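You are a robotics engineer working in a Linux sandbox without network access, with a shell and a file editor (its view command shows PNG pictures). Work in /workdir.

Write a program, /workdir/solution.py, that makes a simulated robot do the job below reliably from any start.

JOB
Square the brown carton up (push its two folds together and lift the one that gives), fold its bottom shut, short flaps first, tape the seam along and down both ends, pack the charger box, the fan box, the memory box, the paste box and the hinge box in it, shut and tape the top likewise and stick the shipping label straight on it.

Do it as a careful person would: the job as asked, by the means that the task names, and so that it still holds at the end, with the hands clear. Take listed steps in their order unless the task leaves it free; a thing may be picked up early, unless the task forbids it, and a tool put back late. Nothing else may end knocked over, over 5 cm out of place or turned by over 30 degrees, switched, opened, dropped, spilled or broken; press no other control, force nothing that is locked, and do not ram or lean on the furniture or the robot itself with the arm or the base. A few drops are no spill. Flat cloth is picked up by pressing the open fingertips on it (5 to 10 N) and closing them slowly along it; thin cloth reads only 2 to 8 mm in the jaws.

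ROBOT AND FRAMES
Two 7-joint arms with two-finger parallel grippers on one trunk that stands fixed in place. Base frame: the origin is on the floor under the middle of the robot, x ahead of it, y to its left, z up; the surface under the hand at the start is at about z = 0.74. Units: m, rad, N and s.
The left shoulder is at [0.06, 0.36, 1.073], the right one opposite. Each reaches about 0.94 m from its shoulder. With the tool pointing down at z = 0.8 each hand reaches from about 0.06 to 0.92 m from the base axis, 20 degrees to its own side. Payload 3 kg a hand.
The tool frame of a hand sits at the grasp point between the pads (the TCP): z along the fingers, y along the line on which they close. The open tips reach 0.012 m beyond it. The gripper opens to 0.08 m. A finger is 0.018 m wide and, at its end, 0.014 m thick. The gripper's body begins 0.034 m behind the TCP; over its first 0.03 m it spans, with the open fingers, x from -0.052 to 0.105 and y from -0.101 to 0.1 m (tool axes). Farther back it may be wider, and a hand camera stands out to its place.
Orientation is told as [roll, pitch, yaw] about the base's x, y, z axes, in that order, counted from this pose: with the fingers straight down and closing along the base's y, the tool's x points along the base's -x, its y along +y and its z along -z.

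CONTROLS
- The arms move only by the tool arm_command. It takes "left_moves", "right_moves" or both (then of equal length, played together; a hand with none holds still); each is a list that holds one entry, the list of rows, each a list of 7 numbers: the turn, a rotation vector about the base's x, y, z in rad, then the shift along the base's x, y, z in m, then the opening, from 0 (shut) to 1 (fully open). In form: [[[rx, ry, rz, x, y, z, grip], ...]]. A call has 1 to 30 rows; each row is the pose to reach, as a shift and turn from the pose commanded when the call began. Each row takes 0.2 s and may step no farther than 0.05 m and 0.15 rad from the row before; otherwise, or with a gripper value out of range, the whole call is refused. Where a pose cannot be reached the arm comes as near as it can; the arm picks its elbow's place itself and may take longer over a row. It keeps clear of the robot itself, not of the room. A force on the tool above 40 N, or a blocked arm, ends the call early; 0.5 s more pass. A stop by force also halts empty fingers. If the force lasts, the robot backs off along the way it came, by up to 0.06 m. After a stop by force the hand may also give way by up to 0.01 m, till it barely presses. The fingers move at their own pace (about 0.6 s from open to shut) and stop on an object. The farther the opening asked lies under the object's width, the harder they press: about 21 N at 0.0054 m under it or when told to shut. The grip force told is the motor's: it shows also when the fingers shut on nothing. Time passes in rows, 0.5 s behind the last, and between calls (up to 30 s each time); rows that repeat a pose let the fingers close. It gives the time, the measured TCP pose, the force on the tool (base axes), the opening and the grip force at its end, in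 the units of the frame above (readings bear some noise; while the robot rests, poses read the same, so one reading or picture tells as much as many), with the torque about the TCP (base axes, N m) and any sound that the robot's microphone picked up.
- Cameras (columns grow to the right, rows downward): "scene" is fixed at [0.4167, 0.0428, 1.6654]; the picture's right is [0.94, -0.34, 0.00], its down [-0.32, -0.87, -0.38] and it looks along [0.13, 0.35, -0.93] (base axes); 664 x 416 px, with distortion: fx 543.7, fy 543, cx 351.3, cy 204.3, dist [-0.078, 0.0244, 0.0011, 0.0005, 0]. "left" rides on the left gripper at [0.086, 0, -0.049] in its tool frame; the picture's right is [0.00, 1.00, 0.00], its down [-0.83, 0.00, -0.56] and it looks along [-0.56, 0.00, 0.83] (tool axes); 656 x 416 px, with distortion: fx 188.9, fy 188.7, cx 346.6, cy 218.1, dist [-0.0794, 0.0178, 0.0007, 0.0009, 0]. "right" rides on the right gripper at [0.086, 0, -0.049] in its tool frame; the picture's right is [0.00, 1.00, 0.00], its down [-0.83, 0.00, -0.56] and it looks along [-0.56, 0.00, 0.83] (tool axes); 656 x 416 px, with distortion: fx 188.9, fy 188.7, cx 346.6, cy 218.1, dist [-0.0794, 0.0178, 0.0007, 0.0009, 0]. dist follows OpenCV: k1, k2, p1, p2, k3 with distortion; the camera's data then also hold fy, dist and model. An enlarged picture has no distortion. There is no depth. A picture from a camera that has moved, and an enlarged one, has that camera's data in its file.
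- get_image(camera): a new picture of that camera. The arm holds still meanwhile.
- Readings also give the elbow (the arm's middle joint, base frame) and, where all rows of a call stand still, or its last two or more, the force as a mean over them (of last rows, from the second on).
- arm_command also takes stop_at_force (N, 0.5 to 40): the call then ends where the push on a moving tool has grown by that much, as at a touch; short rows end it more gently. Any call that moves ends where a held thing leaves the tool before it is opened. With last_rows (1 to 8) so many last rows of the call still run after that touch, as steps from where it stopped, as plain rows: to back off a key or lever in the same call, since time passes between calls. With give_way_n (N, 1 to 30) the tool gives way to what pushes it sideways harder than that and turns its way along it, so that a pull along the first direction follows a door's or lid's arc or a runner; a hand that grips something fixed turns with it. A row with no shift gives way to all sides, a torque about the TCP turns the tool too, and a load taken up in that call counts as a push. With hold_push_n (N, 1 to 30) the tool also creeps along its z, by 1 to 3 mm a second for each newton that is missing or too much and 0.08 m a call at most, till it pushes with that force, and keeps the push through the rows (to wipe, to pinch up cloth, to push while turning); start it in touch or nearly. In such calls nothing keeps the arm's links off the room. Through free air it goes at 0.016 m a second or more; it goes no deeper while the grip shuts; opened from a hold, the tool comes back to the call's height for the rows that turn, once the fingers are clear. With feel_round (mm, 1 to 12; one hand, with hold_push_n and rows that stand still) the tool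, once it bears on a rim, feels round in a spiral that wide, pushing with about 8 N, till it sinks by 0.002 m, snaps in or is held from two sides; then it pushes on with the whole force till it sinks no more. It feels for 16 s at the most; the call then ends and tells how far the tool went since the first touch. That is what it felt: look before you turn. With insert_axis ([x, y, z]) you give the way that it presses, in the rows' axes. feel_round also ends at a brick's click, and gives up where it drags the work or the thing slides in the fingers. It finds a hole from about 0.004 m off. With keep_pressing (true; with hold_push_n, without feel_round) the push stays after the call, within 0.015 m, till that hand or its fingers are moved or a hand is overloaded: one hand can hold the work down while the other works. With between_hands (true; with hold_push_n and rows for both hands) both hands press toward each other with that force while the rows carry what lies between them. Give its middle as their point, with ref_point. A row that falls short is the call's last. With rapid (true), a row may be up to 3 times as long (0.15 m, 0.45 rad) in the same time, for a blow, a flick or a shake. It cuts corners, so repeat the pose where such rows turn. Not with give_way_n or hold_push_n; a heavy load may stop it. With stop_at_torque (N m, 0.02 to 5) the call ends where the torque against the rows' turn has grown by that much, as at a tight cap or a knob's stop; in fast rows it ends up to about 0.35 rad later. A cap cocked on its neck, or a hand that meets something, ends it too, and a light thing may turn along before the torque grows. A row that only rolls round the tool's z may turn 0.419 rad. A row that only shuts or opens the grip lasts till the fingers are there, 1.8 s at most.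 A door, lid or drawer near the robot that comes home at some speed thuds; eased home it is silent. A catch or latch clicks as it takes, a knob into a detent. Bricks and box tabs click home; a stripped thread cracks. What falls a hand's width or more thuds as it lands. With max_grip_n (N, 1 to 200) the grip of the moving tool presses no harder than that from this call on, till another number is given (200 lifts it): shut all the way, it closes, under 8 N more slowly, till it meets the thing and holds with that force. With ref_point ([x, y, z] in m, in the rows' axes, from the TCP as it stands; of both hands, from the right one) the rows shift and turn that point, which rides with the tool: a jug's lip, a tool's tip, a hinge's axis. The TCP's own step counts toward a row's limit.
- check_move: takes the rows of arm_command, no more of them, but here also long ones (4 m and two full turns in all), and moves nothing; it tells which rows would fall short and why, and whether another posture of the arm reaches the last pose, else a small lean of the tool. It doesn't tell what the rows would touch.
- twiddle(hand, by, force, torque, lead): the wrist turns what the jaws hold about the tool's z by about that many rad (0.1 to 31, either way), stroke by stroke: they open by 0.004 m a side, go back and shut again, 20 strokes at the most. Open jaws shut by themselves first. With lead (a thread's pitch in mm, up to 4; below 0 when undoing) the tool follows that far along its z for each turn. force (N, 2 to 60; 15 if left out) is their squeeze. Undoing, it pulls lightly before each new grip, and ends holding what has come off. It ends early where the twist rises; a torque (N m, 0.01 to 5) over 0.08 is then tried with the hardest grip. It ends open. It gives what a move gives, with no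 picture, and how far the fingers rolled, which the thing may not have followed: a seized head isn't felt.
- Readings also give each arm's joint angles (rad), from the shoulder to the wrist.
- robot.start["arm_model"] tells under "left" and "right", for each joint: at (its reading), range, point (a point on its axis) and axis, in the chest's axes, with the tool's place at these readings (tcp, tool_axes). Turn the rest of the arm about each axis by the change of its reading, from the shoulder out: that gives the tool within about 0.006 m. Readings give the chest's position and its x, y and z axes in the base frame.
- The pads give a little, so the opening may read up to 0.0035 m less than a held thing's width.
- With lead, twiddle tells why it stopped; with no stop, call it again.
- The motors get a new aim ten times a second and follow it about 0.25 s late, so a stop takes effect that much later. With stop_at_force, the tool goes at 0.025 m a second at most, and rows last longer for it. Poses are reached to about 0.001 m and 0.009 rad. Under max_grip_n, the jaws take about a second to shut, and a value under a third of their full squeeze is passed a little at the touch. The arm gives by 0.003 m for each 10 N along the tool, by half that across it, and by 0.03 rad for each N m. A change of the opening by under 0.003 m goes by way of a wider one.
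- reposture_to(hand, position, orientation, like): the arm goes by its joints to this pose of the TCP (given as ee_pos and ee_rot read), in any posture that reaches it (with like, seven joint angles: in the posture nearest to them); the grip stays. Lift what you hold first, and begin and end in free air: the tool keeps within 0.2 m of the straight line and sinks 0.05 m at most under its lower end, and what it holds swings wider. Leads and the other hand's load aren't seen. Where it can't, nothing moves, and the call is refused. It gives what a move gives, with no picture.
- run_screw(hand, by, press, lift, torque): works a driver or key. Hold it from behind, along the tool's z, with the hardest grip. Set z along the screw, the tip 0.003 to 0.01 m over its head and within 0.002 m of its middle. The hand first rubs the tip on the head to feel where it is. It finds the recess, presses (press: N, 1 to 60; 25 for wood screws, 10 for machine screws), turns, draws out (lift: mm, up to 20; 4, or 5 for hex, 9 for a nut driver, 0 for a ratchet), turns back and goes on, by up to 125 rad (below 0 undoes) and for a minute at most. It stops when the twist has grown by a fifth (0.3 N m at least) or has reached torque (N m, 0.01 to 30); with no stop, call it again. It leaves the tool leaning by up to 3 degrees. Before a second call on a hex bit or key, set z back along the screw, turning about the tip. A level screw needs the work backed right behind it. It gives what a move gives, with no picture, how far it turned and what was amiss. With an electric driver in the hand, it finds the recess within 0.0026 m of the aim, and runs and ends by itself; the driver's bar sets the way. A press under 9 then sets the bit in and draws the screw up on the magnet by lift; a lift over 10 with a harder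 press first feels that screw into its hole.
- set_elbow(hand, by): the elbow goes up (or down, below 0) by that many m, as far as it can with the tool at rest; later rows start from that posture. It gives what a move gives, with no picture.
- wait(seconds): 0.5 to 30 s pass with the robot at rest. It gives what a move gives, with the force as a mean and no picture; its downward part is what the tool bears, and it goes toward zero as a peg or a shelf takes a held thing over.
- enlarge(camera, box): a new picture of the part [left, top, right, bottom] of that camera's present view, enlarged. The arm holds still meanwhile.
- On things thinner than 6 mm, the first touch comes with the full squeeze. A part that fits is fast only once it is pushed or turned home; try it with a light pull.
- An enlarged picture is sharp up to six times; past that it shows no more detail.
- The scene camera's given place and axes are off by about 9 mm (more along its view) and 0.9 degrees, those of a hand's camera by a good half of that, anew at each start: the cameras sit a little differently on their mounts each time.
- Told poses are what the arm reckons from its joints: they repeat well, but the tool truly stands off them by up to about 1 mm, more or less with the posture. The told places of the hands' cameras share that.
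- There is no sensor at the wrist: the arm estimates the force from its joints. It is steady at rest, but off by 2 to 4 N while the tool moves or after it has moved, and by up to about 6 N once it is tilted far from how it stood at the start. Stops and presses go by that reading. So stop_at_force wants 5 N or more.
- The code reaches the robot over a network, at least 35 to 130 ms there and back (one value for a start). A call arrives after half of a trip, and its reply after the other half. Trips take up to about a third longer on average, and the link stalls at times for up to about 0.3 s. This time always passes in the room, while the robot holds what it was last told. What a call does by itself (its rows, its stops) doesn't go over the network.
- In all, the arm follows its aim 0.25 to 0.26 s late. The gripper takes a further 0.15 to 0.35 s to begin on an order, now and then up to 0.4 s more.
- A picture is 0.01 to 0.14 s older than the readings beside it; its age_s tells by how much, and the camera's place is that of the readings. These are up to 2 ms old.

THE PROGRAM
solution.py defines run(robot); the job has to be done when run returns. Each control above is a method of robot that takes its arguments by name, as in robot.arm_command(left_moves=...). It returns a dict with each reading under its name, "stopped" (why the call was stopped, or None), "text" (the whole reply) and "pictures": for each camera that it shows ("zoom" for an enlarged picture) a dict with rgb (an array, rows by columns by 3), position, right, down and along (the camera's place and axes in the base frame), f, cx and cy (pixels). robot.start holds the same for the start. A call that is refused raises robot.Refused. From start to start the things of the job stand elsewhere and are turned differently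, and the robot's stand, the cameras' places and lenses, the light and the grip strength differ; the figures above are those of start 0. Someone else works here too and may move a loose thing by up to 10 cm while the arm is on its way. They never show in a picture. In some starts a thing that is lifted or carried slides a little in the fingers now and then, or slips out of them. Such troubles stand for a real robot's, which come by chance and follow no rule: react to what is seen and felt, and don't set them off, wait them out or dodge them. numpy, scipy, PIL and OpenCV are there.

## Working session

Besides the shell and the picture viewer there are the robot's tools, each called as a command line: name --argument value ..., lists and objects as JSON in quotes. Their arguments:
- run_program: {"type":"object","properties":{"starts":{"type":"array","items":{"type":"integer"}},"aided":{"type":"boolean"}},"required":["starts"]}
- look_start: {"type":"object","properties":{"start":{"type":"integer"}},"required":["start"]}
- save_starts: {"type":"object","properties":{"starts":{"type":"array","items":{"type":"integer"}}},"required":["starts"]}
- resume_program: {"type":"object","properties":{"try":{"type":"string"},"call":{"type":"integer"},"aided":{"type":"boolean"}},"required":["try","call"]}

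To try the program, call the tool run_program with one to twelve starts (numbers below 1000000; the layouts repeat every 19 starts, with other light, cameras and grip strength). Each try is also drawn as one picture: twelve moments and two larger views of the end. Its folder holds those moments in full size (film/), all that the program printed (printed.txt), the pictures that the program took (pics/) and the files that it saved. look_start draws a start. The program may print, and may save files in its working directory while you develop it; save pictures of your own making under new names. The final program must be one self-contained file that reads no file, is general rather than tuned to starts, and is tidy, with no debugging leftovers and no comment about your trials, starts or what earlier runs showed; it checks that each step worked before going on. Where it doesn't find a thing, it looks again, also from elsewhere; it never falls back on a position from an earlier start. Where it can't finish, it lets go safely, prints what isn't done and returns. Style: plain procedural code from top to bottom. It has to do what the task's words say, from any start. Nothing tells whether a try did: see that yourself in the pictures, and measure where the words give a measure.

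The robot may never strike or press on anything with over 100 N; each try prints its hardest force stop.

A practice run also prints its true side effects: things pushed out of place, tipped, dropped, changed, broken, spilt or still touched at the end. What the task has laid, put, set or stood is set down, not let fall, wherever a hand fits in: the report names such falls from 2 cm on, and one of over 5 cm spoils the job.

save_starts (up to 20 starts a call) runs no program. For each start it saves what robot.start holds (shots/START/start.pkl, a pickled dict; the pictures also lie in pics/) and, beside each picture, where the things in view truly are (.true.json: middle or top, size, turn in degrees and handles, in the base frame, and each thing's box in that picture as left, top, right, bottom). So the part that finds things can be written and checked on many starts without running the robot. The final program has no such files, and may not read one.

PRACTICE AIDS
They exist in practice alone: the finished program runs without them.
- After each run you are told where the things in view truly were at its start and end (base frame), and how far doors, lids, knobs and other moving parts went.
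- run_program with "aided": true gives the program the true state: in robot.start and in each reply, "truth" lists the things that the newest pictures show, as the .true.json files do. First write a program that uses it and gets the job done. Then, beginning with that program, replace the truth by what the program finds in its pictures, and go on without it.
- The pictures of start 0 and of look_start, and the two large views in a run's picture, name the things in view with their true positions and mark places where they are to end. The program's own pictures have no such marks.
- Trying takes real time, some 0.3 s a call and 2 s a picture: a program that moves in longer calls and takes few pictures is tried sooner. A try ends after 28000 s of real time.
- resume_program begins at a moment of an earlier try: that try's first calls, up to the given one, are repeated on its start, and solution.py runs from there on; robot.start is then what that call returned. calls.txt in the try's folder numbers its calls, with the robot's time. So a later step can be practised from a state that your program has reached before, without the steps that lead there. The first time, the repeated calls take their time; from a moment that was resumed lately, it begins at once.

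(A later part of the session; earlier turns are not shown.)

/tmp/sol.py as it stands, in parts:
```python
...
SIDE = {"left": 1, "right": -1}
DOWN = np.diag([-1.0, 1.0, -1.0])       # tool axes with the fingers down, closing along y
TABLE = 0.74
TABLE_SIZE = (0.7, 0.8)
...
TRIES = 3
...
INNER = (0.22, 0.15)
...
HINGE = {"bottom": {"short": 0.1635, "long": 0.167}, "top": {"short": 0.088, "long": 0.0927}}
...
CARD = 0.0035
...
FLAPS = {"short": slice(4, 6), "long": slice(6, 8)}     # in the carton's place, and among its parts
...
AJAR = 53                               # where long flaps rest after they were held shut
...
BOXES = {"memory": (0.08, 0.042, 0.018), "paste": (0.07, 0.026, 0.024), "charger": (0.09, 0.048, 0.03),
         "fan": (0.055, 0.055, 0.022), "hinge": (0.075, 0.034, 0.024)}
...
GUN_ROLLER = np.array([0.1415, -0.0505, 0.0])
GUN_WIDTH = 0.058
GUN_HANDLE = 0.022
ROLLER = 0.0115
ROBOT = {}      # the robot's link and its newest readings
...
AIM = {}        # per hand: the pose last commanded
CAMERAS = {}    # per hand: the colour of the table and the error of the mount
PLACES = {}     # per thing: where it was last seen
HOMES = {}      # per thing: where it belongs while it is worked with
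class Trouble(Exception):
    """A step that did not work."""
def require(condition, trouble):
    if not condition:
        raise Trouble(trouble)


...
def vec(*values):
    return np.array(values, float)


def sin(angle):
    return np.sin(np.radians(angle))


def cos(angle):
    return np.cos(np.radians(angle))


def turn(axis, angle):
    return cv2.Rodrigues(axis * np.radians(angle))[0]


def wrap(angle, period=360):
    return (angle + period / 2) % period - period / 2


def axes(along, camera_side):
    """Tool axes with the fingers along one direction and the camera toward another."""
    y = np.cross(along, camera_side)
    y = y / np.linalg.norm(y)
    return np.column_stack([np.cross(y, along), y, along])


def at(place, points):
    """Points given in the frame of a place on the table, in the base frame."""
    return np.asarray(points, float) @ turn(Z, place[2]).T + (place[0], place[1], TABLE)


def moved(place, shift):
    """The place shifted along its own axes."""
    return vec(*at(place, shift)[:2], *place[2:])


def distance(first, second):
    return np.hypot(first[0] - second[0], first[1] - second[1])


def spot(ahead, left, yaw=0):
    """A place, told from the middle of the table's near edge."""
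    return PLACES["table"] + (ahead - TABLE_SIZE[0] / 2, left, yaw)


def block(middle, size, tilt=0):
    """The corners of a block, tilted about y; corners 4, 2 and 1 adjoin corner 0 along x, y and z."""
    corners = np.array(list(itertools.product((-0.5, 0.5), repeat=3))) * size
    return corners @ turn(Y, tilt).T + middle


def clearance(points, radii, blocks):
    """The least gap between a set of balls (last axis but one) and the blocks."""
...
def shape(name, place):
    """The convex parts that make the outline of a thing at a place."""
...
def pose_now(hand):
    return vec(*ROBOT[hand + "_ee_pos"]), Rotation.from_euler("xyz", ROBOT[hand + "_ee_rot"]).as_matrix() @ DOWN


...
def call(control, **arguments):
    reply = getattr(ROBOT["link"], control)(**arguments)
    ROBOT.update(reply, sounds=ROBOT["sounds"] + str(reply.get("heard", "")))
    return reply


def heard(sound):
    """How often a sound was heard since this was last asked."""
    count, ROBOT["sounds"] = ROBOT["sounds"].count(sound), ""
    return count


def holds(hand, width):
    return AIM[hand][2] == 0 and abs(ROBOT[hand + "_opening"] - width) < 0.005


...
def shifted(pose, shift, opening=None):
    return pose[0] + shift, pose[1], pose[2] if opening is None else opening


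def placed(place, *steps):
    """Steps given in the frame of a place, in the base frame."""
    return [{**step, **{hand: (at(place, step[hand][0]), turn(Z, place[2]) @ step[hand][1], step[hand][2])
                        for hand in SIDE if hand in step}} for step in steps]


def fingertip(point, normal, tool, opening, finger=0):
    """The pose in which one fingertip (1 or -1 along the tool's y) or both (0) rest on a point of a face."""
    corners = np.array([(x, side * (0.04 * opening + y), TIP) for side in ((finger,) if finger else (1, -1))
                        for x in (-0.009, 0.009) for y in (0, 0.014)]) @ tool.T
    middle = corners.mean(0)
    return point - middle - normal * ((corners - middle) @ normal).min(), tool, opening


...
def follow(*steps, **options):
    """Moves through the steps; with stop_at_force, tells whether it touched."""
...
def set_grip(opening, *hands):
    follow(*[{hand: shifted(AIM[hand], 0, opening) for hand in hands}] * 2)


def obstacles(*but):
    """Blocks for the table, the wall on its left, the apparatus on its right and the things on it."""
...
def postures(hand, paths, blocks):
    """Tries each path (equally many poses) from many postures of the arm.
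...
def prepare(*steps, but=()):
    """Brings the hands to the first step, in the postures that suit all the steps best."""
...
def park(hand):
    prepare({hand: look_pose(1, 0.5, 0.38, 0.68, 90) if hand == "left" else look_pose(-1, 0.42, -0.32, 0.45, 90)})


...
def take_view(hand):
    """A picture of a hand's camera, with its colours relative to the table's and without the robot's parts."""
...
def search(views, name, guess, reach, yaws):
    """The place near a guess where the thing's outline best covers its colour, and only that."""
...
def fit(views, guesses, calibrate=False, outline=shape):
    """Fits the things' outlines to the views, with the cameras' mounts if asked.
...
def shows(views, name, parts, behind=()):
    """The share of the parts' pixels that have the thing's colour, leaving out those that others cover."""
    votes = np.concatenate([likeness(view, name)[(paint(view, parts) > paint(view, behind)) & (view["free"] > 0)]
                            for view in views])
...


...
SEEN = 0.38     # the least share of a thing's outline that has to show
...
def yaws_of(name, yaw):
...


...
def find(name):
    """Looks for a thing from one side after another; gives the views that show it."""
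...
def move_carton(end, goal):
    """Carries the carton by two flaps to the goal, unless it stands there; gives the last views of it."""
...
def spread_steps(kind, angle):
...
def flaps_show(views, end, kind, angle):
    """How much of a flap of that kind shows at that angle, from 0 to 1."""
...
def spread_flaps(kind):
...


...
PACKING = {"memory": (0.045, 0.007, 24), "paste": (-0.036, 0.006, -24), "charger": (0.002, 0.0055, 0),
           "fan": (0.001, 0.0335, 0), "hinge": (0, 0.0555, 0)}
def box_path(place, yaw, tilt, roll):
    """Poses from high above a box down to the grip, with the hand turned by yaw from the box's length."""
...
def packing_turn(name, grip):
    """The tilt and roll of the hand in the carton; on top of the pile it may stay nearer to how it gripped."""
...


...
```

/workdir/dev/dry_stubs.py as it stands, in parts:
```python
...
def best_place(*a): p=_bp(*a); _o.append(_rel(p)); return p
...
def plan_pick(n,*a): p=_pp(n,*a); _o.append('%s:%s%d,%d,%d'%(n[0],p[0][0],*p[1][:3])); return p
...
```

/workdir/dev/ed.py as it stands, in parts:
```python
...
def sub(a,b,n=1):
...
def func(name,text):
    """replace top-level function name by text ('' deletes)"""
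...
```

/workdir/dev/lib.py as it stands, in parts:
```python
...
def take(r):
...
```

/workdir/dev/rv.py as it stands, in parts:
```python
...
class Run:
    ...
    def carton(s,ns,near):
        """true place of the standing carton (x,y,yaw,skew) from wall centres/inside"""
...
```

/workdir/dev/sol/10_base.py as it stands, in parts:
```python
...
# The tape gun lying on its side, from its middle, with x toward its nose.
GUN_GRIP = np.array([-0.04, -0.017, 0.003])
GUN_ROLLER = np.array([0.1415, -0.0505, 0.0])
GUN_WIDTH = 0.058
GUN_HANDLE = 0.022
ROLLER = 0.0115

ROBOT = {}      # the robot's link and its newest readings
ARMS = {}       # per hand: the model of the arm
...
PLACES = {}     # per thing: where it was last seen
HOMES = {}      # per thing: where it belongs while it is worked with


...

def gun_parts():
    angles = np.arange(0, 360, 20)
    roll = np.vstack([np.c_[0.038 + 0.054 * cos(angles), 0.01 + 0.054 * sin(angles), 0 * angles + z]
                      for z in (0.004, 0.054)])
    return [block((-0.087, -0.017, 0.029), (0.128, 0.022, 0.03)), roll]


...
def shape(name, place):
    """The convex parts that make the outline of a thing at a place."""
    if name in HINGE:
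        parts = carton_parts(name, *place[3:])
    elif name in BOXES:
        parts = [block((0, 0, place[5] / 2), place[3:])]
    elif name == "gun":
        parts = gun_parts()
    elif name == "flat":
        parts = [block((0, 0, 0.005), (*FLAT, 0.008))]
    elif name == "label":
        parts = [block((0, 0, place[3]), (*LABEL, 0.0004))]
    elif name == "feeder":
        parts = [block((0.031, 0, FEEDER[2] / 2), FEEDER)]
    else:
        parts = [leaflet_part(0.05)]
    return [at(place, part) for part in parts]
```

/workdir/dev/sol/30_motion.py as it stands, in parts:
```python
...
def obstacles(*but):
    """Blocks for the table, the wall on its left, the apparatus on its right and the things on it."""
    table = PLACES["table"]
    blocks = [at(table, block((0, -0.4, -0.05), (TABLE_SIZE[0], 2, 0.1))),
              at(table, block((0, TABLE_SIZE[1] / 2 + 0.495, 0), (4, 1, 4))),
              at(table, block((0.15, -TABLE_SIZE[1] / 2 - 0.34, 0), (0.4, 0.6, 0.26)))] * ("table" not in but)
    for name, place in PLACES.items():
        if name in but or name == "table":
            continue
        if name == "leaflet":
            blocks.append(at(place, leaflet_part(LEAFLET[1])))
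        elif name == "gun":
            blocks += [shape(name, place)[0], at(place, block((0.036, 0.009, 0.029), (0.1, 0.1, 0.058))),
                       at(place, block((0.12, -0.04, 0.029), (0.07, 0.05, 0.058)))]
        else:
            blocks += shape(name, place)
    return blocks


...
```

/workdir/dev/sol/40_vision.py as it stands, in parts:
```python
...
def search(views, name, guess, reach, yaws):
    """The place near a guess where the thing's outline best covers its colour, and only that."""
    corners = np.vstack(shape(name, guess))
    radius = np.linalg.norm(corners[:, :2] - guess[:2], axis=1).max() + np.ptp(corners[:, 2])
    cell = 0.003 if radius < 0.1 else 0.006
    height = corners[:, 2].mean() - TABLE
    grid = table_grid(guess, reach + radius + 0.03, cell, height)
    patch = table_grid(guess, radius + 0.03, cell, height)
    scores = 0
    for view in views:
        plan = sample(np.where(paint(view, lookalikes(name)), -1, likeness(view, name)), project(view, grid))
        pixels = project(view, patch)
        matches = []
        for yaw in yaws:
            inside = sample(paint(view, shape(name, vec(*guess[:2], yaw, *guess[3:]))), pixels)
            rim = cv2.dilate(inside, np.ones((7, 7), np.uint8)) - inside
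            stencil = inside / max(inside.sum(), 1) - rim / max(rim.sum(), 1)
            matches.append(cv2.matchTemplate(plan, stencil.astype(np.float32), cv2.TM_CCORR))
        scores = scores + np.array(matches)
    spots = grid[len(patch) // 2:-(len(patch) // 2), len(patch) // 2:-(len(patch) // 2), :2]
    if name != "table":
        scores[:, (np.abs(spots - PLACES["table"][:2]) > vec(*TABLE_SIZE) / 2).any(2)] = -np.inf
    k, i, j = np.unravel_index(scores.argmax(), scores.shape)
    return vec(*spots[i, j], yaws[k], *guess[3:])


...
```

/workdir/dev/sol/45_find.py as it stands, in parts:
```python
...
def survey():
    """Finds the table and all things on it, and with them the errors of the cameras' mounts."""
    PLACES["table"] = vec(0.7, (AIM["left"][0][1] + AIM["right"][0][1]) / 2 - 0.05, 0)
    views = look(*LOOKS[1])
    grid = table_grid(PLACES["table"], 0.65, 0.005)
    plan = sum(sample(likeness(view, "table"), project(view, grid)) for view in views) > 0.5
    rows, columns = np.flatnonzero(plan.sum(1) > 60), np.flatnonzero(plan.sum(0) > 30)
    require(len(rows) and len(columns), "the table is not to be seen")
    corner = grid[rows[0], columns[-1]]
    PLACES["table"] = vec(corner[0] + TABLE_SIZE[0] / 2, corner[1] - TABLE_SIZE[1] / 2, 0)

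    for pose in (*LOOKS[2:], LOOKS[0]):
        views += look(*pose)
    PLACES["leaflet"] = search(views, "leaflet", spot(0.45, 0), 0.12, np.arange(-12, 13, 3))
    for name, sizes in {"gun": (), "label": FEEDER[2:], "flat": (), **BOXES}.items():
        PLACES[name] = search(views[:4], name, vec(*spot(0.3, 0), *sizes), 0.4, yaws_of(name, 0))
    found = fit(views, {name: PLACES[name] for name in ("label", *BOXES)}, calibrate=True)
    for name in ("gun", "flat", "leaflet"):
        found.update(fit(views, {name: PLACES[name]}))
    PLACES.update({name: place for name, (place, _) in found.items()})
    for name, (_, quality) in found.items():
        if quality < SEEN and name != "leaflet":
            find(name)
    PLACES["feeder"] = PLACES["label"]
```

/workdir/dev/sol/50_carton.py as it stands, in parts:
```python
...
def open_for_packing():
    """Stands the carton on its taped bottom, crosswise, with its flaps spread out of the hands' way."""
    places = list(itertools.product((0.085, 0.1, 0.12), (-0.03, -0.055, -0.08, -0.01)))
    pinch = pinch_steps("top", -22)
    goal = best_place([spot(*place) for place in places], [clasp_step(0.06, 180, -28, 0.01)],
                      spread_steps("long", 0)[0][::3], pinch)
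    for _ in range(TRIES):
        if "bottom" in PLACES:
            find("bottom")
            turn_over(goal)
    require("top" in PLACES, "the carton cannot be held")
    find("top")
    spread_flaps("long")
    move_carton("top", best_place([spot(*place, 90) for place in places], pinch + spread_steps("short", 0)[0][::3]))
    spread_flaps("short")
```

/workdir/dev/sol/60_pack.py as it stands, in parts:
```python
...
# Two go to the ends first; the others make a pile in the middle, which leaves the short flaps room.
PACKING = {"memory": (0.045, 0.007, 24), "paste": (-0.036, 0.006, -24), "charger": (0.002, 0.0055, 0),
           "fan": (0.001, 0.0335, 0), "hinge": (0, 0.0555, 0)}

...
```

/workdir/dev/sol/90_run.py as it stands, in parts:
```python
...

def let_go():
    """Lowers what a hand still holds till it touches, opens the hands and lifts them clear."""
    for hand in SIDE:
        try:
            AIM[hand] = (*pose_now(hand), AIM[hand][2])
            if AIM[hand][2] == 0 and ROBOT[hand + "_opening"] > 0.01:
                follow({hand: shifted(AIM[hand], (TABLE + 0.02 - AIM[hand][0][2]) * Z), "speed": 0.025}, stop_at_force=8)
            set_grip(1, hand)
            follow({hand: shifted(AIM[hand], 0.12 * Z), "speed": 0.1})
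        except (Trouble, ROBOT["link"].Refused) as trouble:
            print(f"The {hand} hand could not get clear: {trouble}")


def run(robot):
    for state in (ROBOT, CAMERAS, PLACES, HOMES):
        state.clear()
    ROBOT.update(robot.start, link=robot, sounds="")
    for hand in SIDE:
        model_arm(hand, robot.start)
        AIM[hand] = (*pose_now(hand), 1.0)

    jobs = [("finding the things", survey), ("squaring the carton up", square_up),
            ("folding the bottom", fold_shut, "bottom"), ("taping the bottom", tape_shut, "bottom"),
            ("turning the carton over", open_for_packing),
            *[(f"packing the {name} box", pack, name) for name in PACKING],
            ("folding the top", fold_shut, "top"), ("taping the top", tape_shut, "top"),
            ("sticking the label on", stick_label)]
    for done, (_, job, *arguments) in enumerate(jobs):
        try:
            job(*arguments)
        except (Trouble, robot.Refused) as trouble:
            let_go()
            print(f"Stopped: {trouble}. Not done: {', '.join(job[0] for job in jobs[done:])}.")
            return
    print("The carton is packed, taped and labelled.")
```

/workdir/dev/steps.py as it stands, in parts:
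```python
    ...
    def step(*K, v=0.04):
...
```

View /workdir/v/a.png

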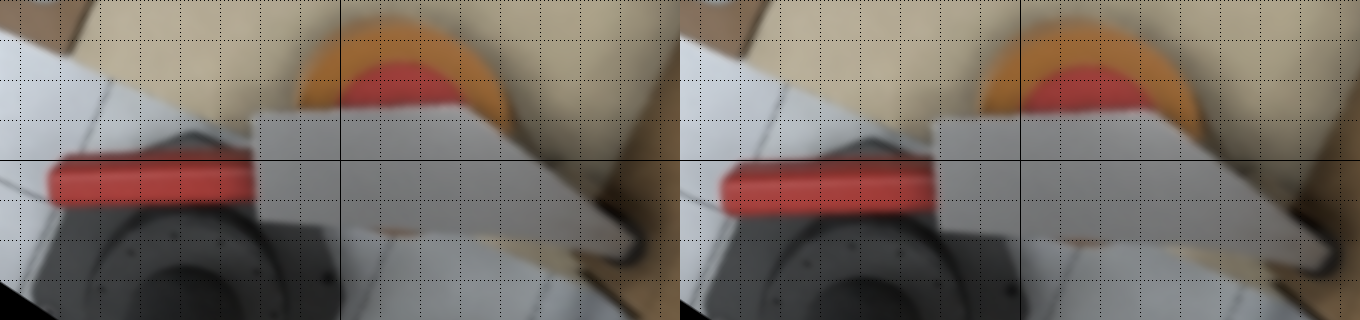

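```bash
cd /workdir && cp -r dev/sol /tmp/sol_037 && cat > dev/sol/55_tape.py <<'E'


# ---------------------------------------------------------------- the tape gun

# The grip and the tool's axes in the gun's frame, for the gun with its side plate down (0) and up (180).
# The handle's end lies against the hand, so the gun cannot droop.
GUN_HOLDS = {0: (vec(-0.04, -0.017, 0.003), turn(Y, -19) @ DOWN),
             180: (vec(-0.085, -0.017, -0.003), turn(X, 180) @ turn(Y, -22) @ turn(Z, 180) @ DOWN)}


def gun_grip(hand, place, height, opening, speed=0.2):
    """A hand that high over its grip on the gun that lies at a place."""
    (point, tool), lying = GUN_HOLDS[place[3]], turn(X, place[3])
    return placed(place, {hand: (lying @ point + (GUN_WIDTH / 2 + height) * Z, lying @ tool, opening), "speed": speed})[0]


def gun_lift(hand, place, opening):
    return [gun_grip(hand, place, height, opening, speed) for height, speed in ((0.02, 0.04), (0.12, 0.1), (0.26, 0.2))]


def take_gun(hand):
    place = PLACES["gun"]
    follow(gun_grip(hand, place, 0.12, 0.6))
    seen, quality = fit([take_view(hand)], {"gun": place})["gun"]
    require(quality >= SEEN and distance(place, seen) < 0.008 and abs(place[2] - seen[2]) < 4, "the gun has moved")
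    place = (place + seen) / 2
    follow(gun_grip(hand, place, 0.03, 0.6, 0.1))
    follow(gun_grip(hand, place, 0, 0.6, 0.025), stop_at_force=12)
    set_grip(0, hand)
    require(holds(hand, GUN_HANDLE), "the jaws miss the gun's handle")
    LIFTED.setdefault("gun", place)
    follow(*gun_lift(hand, place, 0))


def lay_gun(hand):
    """Lays the gun where it was first taken from."""
    place = LIFTED["gun"]
    follow(*[dict(step, speed=0.15) for step in gun_lift(hand, place, 0)[::-1]])
    follow(gun_grip(hand, place, -0.001, 0, 0.012), stop_at_force=8)
    set_grip(0.6, hand)
    PLACES["gun"] = LIFTED.pop("gun")
    follow(*gun_lift(hand, place, 0.6))


def turn_gun_over():
    """Passes a gun that fell on its other side from hand to hand, nose down, and lays it back in its place."""
    def holding(hand, back, opening):
        (point, tool), hanging = GUN_HOLDS[180 * (hand == giver)], axes(SIDE[taker] * Y, -Z)
        return {hand: (vec(0.48, 0, 1.15) + hanging @ (point - back * tool[:, 2]), hanging @ tool, opening), "speed": 0.05}

    fetch = {hand: gun_lift(hand, PLACES["gun"], 0.6)[::-1] for hand in SIDE}
    giver, taker = sorted(SIDE, key=lambda hand: postures(hand, [[step[hand] for step in fetch[hand]]], obstacles())[0].min())
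    park(taker)
    prepare(*fetch[giver])
    take_gun(giver)
    prepare({**holding(giver, 0, 0), **holding(taker, 0.14, 0.8)}, holding(taker, 0, 0.8), holding(giver, 0.14, 0.8))
    follow(holding(taker, 0, 0.8), stop_at_force=12)
    set_grip(0, taker)
    require(holds(taker, GUN_HANDLE), "the second hand misses the gun's handle")
    set_grip(0.8, giver)
    follow(holding(giver, 0.14, 0.8))
    park(giver)
    prepare(*gun_lift(taker, LIFTED["gun"], 0)[::-1], but=["gun"])
    lay_gun(taker)


# ---------------------------------------------------------------- taping

def seam_end(end, side):
    """The far (1) or near (-1) end of the seam."""
    return vec(side * (INNER[0] / 2 + CARD), 0, HINGE[end]["long"] + CARD / 2)


def rolling(point, normal, lean, force, speed=0.04, slide=0):
    """A step that presses the roller on a point of a face, with the handle raised by lean toward the robot.

    Slide is how far the gun sits forward in the jaws; give is how far the arm yields to the force.
    """
    (grip, tool), gun = GUN_HOLDS[0], axes(-Y, vec(cos(lean), 0, -sin(lean)))
    arm = gun @ (grip - GUN_ROLLER - slide * X)
    lever = np.cross(Y, arm)
    give = force * (0.0004 * normal + 0.03 * lever * (lever @ normal))
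    return {"right": (point + ROLLER * normal - give + arm, gun @ tool, 0), "speed": speed, "give": give}


def dab_steps(end, side, depth, force):
    """Steps that roll along an end wall to a depth and press there briefly."""
    return [rolling(seam_end(end, side) - depth * Z, side * X, 90 if side > 0 else 28, press, speed)
            for press, speed in ((2, 0.03), (force, 0.2), (force, 0.2), (2, 0.2))]


def tape_steps(end, slide=0):
    """Steps that hold the flaps shut, go to the far wall, over its edge, along the seam and away from the near wall.

    The roller passes the edges without pressing, lest it catch.
    """
    far, near, backward = seam_end(end, 1), seam_end(end, -1), turn(Z, 180) @ DOWN

    def holding(x, lean, opening):
        return [{"left": fingertip(vec(x, 0, far[2] + height), Z, turn(Y, -lean) @ backward, opening), "speed": speed}
                for height, speed in ((0.06, 0.2), (0.012, 0.08), (-0.005, 0.012))]

    def aside(x, y, height):
        return {"left": (vec(x, y, far[2] + height), turn(Y, 130 * y - 5) @ backward, 0.55)}

    approach = [aside(-0.04, 0.06, 0.14), *holding(-0.085, 20, 0.55), rolling(far + (0.035, 0, 0.06), X, 90, 0, 0.2),
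                rolling(far + (0.015, 0, -DABS[0]), X, 90, 0, 0.2)]
    over = [rolling(far + (0.008, 0, 0.012), Z, 90, 0), rolling(far + (-0.012, 0, 0.012), Z, 88, 0)]
    along = [rolling(far - 0.012 * X, Z, 88, 9, 0.015, slide), rolling(far - 0.05 * X, Z, 88, 11, 0.04, slide),
             {"left": shifted(approach[3]["left"], vec(-0.005, 0.02, 0.025))}, aside(-0.06, 0.12, 0.07), aside(0, 0.2, 0.09),
             *[rolling(far - (0.05 + 0.167 * k) * X, Z, 88 - 52 * k, 11 - 2 * k, 0.05, slide) for k in np.arange(1, 7) / 6],
             aside(0.06, 0.2, 0.09), *holding(0.07, -10, 0.75),
             rolling(near + (-0.005, 0, 0.004), -X, 32, 0, 0.04, slide), rolling(near + (-0.005, 0, -DABS[1]), -X, 28, 0, 0.04, slide)]
    away = [rolling(near + (-0.015, 0, -DABS[0]), -X, 36, 0), rolling(near + (-0.015, 0, 0.08), -X, 45, 0, 0.12)]
    return approach, over, along, away


def stick_on_wall(end, side, shift):
    """Presses the tape on an end wall at each depth, ever harder till it is heard to run."""
    place = moved(PLACES[end], shift)
    for depth, force in itertools.product(DABS[::side], (7, 10, 13, 17)):
        if (end, side, depth) not in TAPED:
            heard("rip")
            follow(*placed(place, *dab_steps(end, side, depth - shift[2], force)))
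            if heard("rip"):
                TAPED.add((end, side, depth))
    require(any((end, side, depth) in TAPED for depth in DABS), "the tape does not take on an end wall")


def feel_slide(end):
    """Presses the roller on the seam; tells from the arm's yielding how far the gun sits forward in the jaws."""
    slide, (grip, hold) = 0, GUN_HOLDS[0]
    for _ in range(TRIES + 1):
        (step,) = placed(PLACES[end], tape_steps(end, slide)[2][0])
        follow(step)
        position, tool = pose_now("right")
        lag = position - AIM["right"][0] + (tool - AIM["right"][1]) @ hold.T @ (GUN_ROLLER - grip)
        slide += lag[2] - step["give"][2]
        if lag[2] > step["give"][2] / 2:
            return slide
    raise Trouble("the roller does not meet the seam")


def run_tape(end):
    """Lays one strip up the far wall, along the seam and down the near wall, and breaks it off."""
    place = PLACES[end]
    approach, over, _, away = tape_steps(end)
    follow(*placed(place, *approach))
    stick_on_wall(end, 1, 0 * X)
    follow(*placed(place, *over))
    slide = feel_slide(end)
    along = placed(place, *tape_steps(end, slide)[2])
    for stretch, steps in (("start", along[:2]), ("rest", along[2:])):
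        require(ROBOT["right_opening"] < GUN_HANDLE + 0.0015, "the gun has turned in the jaws")
        follow(*steps)
        require(heard("rip") or (end, stretch) in TAPED, "the tape does not run along the seam")
        TAPED.add((end, stretch))
    stick_on_wall(end, -1, slide * vec(-cos(28), 0, sin(28)))
    follow(*placed(place, *away))


def tape_shut(end):
    if not locate("gun", find(end)):
        find("gun")
    if PLACES["gun"][3]:
        turn_gun_over()
        locate("gun", find(end))
    place, lift = PLACES[end], gun_lift("right", PLACES["gun"], 0.6)
    steps = placed(place, *sum(tape_steps(end), []))
    prepare({**lift[-1], **steps[0]}, *lift[::-1], *lift, *steps, *lift[::-1], but=["gun"])
    take_gun("right")
    try:
        run_tape(end)
    finally:
        outward = turn(Z, place[2])[:, 0] * np.sign(AIM["right"][0][0] - place[0])
        rise = max(TABLE + HINGE[end]["long"] + 0.24 - AIM["right"][0][2], 0)
        follow({"right": shifted(AIM["right"], rise * (Z + 0.2 * outward)), "speed": 0.08},
               {"left": shifted(AIM["left"], 0.08 * Z)}, {"left": shifted(AIM["left"], vec(0, 0.12, 0.15))})
        if holds("right", GUN_HANDLE):
            lay_gun("right")
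    PLACES[end] = vec(*place[:4], 90, 90, 90, 90)
    require(flaps_show(find(end), end, "long", AJAR) < 0.4, "the tape does not hold the flaps")
E
python3 - <<'E'
import sys; sys.path.insert(0,'dev')
from ed import *
sub('GUN_GRIP = np.array([-0.04, -0.017, 0.003])\n','')
sub('ROLLER = 0.0115\n','ROLLER = 0.0115\nDABS = (0.044, 0.017)                   # how far down the end walls the tape is pressed on\n')
sub('HOMES = {}      # per thing: where it belongs while it is worked with\n','LIFTED = {}     # per thing that was lifted and not set down again: where it lay\nTAPED = set()   # the stretches of tape that were heard to run\n')
func('gun_parts','''
def gun_parts(roll):
    """Handle and tape of the gun; rolled over by 180, its side plate hides a part of the handle."""
    angles, length = np.arange(0, 360, 20), 0.106 if roll else 0.128
    tape = np.vstack([np.c_[0.038 + 0.054 * cos(angles), 0.01 + 0.054 * sin(angles), 0 * angles + z]
                      for z in (-0.025, 0.025)])
    handle = block((length / 2 - 0.151, -0.017, 0), (length, GUN_HANDLE, 0.03))
    bulk = [block((0.036, 0.009, 0), (0.1, 0.1, GUN_WIDTH)), block((0.12, -0.04, 0), (0.07, 0.05, GUN_WIDTH))]
    return [part @ turn(X, roll).T + GUN_WIDTH / 2 * Z for part in (tape, handle, *bulk)]
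''')
sub('"""Handle and tape of the gun; rolled over by 180, its side plate hides a part of the handle."""','"""The gun\'s tape and handle, and two blocks round the rest; rolled by 180, its plate hides part of the handle."""')
sub('parts = gun_parts()','parts = gun_parts(place[3])[:2]')
sub('''            blocks += [shape(name, place)[0], at(place, block((0.036, 0.009, 0.029), (0.1, 0.1, 0.058))),
                       at(place, block((0.12, -0.04, 0.029), (0.07, 0.05, 0.058)))]''','''            blocks += [at(place, part) for part in gun_parts(place[3])[1:]]''')
sub('{"gun": (), "label"','{"gun": (0,), "label"')
sub('''    if name != "table":
        scores[:, (np.abs(spots - PLACES["table"][:2]) > vec(*TABLE_SIZE) / 2).any(2)] = -np.inf
''','''    scores[:, (np.abs(spots - PLACES["table"][:2]) > vec(*TABLE_SIZE) / 2 + (0, 0.1 * (name in LIFTED))).any(2)] = -np.inf
''')
func('locate','''
def ways_to_lie(name):
    """A thing's last place on each side that it may have fallen on."""
    if name == "gun":
        return [vec(*PLACES[name][:2], yaw, roll) for yaw in range(0, 360, 90) for roll in (0, 180)]
    return [vec(*PLACES[name][:3], *np.take(BOXES[name], order)) for order in ((0, 1, 2), (0, 2, 1), (1, 2, 0))]


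def locate(name, views, reach=0.12):
    """Updates the place of a thing that is within reach of where it was, or fell; tells whether it was seen."""
    lasts, reach = (ways_to_lie(name), 0.45) if name in LIFTED else ([PLACES[name]], reach)
    guesses = [PLACES[name]] + [search(views, name, last, reach, yaws_of(name, last[2])) for last in lasts]
    place, quality = max((fit(views, {name: guess})[name] for guess in guesses), key=lambda result: result[1])
    if quality >= SEEN:
        PLACES[name] = place
    return quality >= SEEN
''')
func('let_go','''
def let_go():
    """Lowers what a hand still holds till it touches, opens the hands and lifts them clear."""
    call("wait", seconds=1)
    for hand in SIDE:
        try:
            AIM[hand] = (*pose_now(hand), AIM[hand][2])
            if AIM[hand][2] == 0 and ROBOT[hand + "_opening"] > 0.01:
                follow({hand: shifted(AIM[hand], (TABLE + 0.02 - AIM[hand][0][2]) * Z), "speed": 0.025}, stop_at_force=8)
            set_grip(min(ROBOT[hand + "_opening"] / 0.08 + 0.2, 1), hand)
            follow({hand: shifted(AIM[hand], np.clip(TABLE + 0.36 - AIM[hand][0][2], 0, 0.2) * Z), "speed": 0.1})
        except (Trouble, ROBOT["link"].Refused) as trouble:
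            print(f"The {hand} hand could not get clear: {trouble}")


def succeeds(title, job, *arguments):
    """Does a job, anew after each trouble; tells whether it worked."""
    for _ in range(TRIES + 1):
        try:
            job(*arguments)
            return True
        except (Trouble, ROBOT["link"].Refused) as trouble:
            print(f"Trouble in {title}: {trouble}.")
            let_go()
    return False
''')
sub('(ROBOT, CAMERAS, PLACES, HOMES)','(ROBOT, CAMERAS, PLACES, LIFTED, TAPED)')
s=open('dev/sol/90_run.py').read(); i=s.index('    jobs = [')
open('dev/sol/90_run.py','w').write(s[:i]+'''    packing = [(f"packing the {name} box", pack, name) for name in PACKING]
    jobs = [("finding the things", survey), ("squaring the carton up", square_up),
            ("folding the bottom", fold_shut, "bottom"), ("taping the bottom", tape_shut, "bottom"),
            ("turning the carton over", open_for_packing), *packing,
            ("folding the top", fold_shut, "top"), ("taping the top", tape_shut, "top"),
            ("sticking the label on", stick_label)]
    for done, job in enumerate(jobs):
        if not succeeds(*job):
            print(f"Not done: {', '.join(title for title, *_ in jobs[done:])}.")
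            return
    print("The carton is packed, taped and labelled.")
''')

# packing
sub('''"charger": (0.002, 0.0055, 0),
           "fan": (0.001, 0.0335, 0), "hinge": (0, 0.0555, 0)}''','''"charger": (0.008, 0.0055, 7),
           "fan": (0.005, 0.0335, 0), "hinge": (0.006, 0.0555, 0)}''')
func('pick','''
def pick(name, hand, grip):
    """Lifts a box and gives its corners in the tool's frame; one that stands on a narrow side is tipped over instead."""
    place = PLACES[name]
    path = [{hand: pose} for pose in box_path(place, *grip)]
    park(*[other for other in SIDE if other != hand])
    prepare(*path, but=[name])
    follow(path[2])
    seen, quality = fit([take_view(hand)], {name: place})[name]
    require(quality >= SEEN and distance(place, seen) < 0.008 and abs(seen[2] - place[2]) < 8, f"the {name} box has moved")
    path = [{hand: pose} for pose in box_path(seen, *grip)]
    follow(path[3])
    require(not follow(dict(path[4], speed=0.025), stop_at_force=10), f"the fingers meet something at the {name} box")
    if place[5] > BOXES[name][2] + 0.003:
        way = max((place[5] + 0.015) * Y, -(place[5] + 0.015) * Y,
                  key=lambda way: clearance(shape(name, moved(seen, way))[0], 0, obstacles(name, "table")))
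        follow(*[{hand: box_path(moved(seen, way), *grip)[i], "speed": 0.06} for i in (4, 1)])
        return None
    set_grip(0, hand)
    require(holds(hand, place[4]), f"the jaws do not close on the {name} box")
    LIFTED[name] = seen
    follow({hand: shifted(path[3][hand], 0, 0), "speed": 0.06}, {hand: shifted(path[0][hand], 0, 0)})
    position, tool, _ = path[4][hand]
    aligned = seen + (0, 0, wrap(grip[0], 180 if place[3] > place[4] else 90), 0, 0, 0)
    return (shape(name, aligned)[0] - position) @ tool
''')
func('put_in','''
def packing_step(hand, along, height, tilt, roll, opening, speed=0.2):
    pose = vec(-0.00025 * tilt, along, height), turn(X, roll) @ turn(Y, tilt) @ DOWN, opening
    return placed(PLACES["top"][:3] - (0, 0, 90), {hand: pose, "speed": speed})[0]


def put_in(name, hand, grip, corners):
    """Sets a box down in the carton, by touch, and leaves it."""
    along, floor, _ = PACKING[name]
    tilt, roll = packing_turn(name, grip)
    height = floor + 0.001 - (corners @ (turn(X, roll) @ turn(Y, tilt) @ DOWN).T)[:, 2].min()
    astray = sum(BOXES[other][2] for other in LIFTED if other != name and abs(PACKING[other][0]) < 0.02)
    path = [packing_step(hand, along, now, tilt, roll, 0) for now in (0.25, height + 0.03, height - astray)]
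    prepare(*path, but=[name])
    follow(path[1])
    follow(dict(path[2], speed=0.018), stop_at_force=8)
    require(holds(hand, PLACES[name][4]), f"the {name} box slipped out of the fingers")
    opening = ROBOT[hand + "_opening"] / 0.08 + 0.13
    set_grip(opening, hand)
    del PLACES[name], LIFTED[name]
    if along > 0.02:
        # Shut fingers push the first box on toward the end wall, which gives the pile more room.
        follow(packing_step(hand, along, 0.075, tilt, roll, opening), packing_step(hand, 0.009, 0.075, tilt, 12, 0, 0.04),
               packing_step(hand, 0.009, 0.05, tilt, 12, 0))
        follow(packing_step(hand, 0.009, 0.028, tilt, 12, 0, 0.02), packing_step(hand, 0.03, 0.03, tilt, 22, 0, 0.02),
               stop_at_force=8)
    follow({hand: shifted(AIM[hand], (TABLE + 0.25 - AIM[hand][0][2]) * Z)})
''')
func('pack','''
def fell_inside(name, views):
    """Whether a box that slipped from the fingers lies in the carton."""
    inside = at(PLACES["top"], block((0, 0, 0.04), (*INNER, 0.08)))
    if locate(name, views):
        return clearance(at(PLACES[name], [0.04 * Z]), 0, [inside]) < 0
    return shows(views, name, [inside]) > 0.015


def pack(name):
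    for _ in range(TRIES):
        if name not in PLACES:
            return
        views = move_carton("top", PLACES["packing"])
        if name in LIFTED and fell_inside(name, views):
            del PLACES[name]
            return
        if not locate(name, views):
            find(name)
        hand, grip = plan_pick(name)
        corners = pick(name, hand, grip)
        if corners is not None:
            put_in(name, hand, grip, corners)
    require(name not in PLACES, f"the {name} box does not lie flat")
''')
sub('if name in but or name == "table":','if name in (*but, "table", "packing"):')
sub('''    spread_flaps("long")
    move_carton("top", best_place([spot(*place, 90) for place in places], pinch + spread_steps("short", 0)[0][::3]))
''','''    if PLACES["top"][FLAPS["long"]].max() > -30:
        spread_flaps("long")
    PLACES["packing"] = best_place([spot(*place, 90) for place in places], pinch + spread_steps("short", 0)[0][::3])
    move_carton("top", PLACES["packing"])
''')
E
cat dev/dry_stubs.py
```

```text
_bp=best_place; _ps=plan_squaring; _pl=plan_label; _pp=plan_pick; _o=[]
def _rel(p): return '(%.3f,%.3f,%d)'%tuple(p-spot(0,0))
def best_place(*a): p=_bp(*a); _o.append(_rel(p)); return p
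def plan_squaring(): p=_ps(); _o.append(_rel(p[0])+'%+d%+d'%tuple(p[1].values())); return p
def plan_pick(n,*a): p=_pp(n,*a); _o.append('%s:%s%d,%d,%d'%(n[0],p[0][0],*p[1][:3])); return p
def plan_label(): p=_pl(); print('  '+' '.join(_o[:5])); print('  '+' '.join(_o[5:])+' '+str(p)); return p
def feel(place,step,normal): follow(*placed(place,step)); return 0
import os as _os
if _os.environ.get('STOP'):
    def _stop(*a): print('  '+' '.join(_o)); raise SystemError
    globals()[_os.environ['STOP']]=_stop
```

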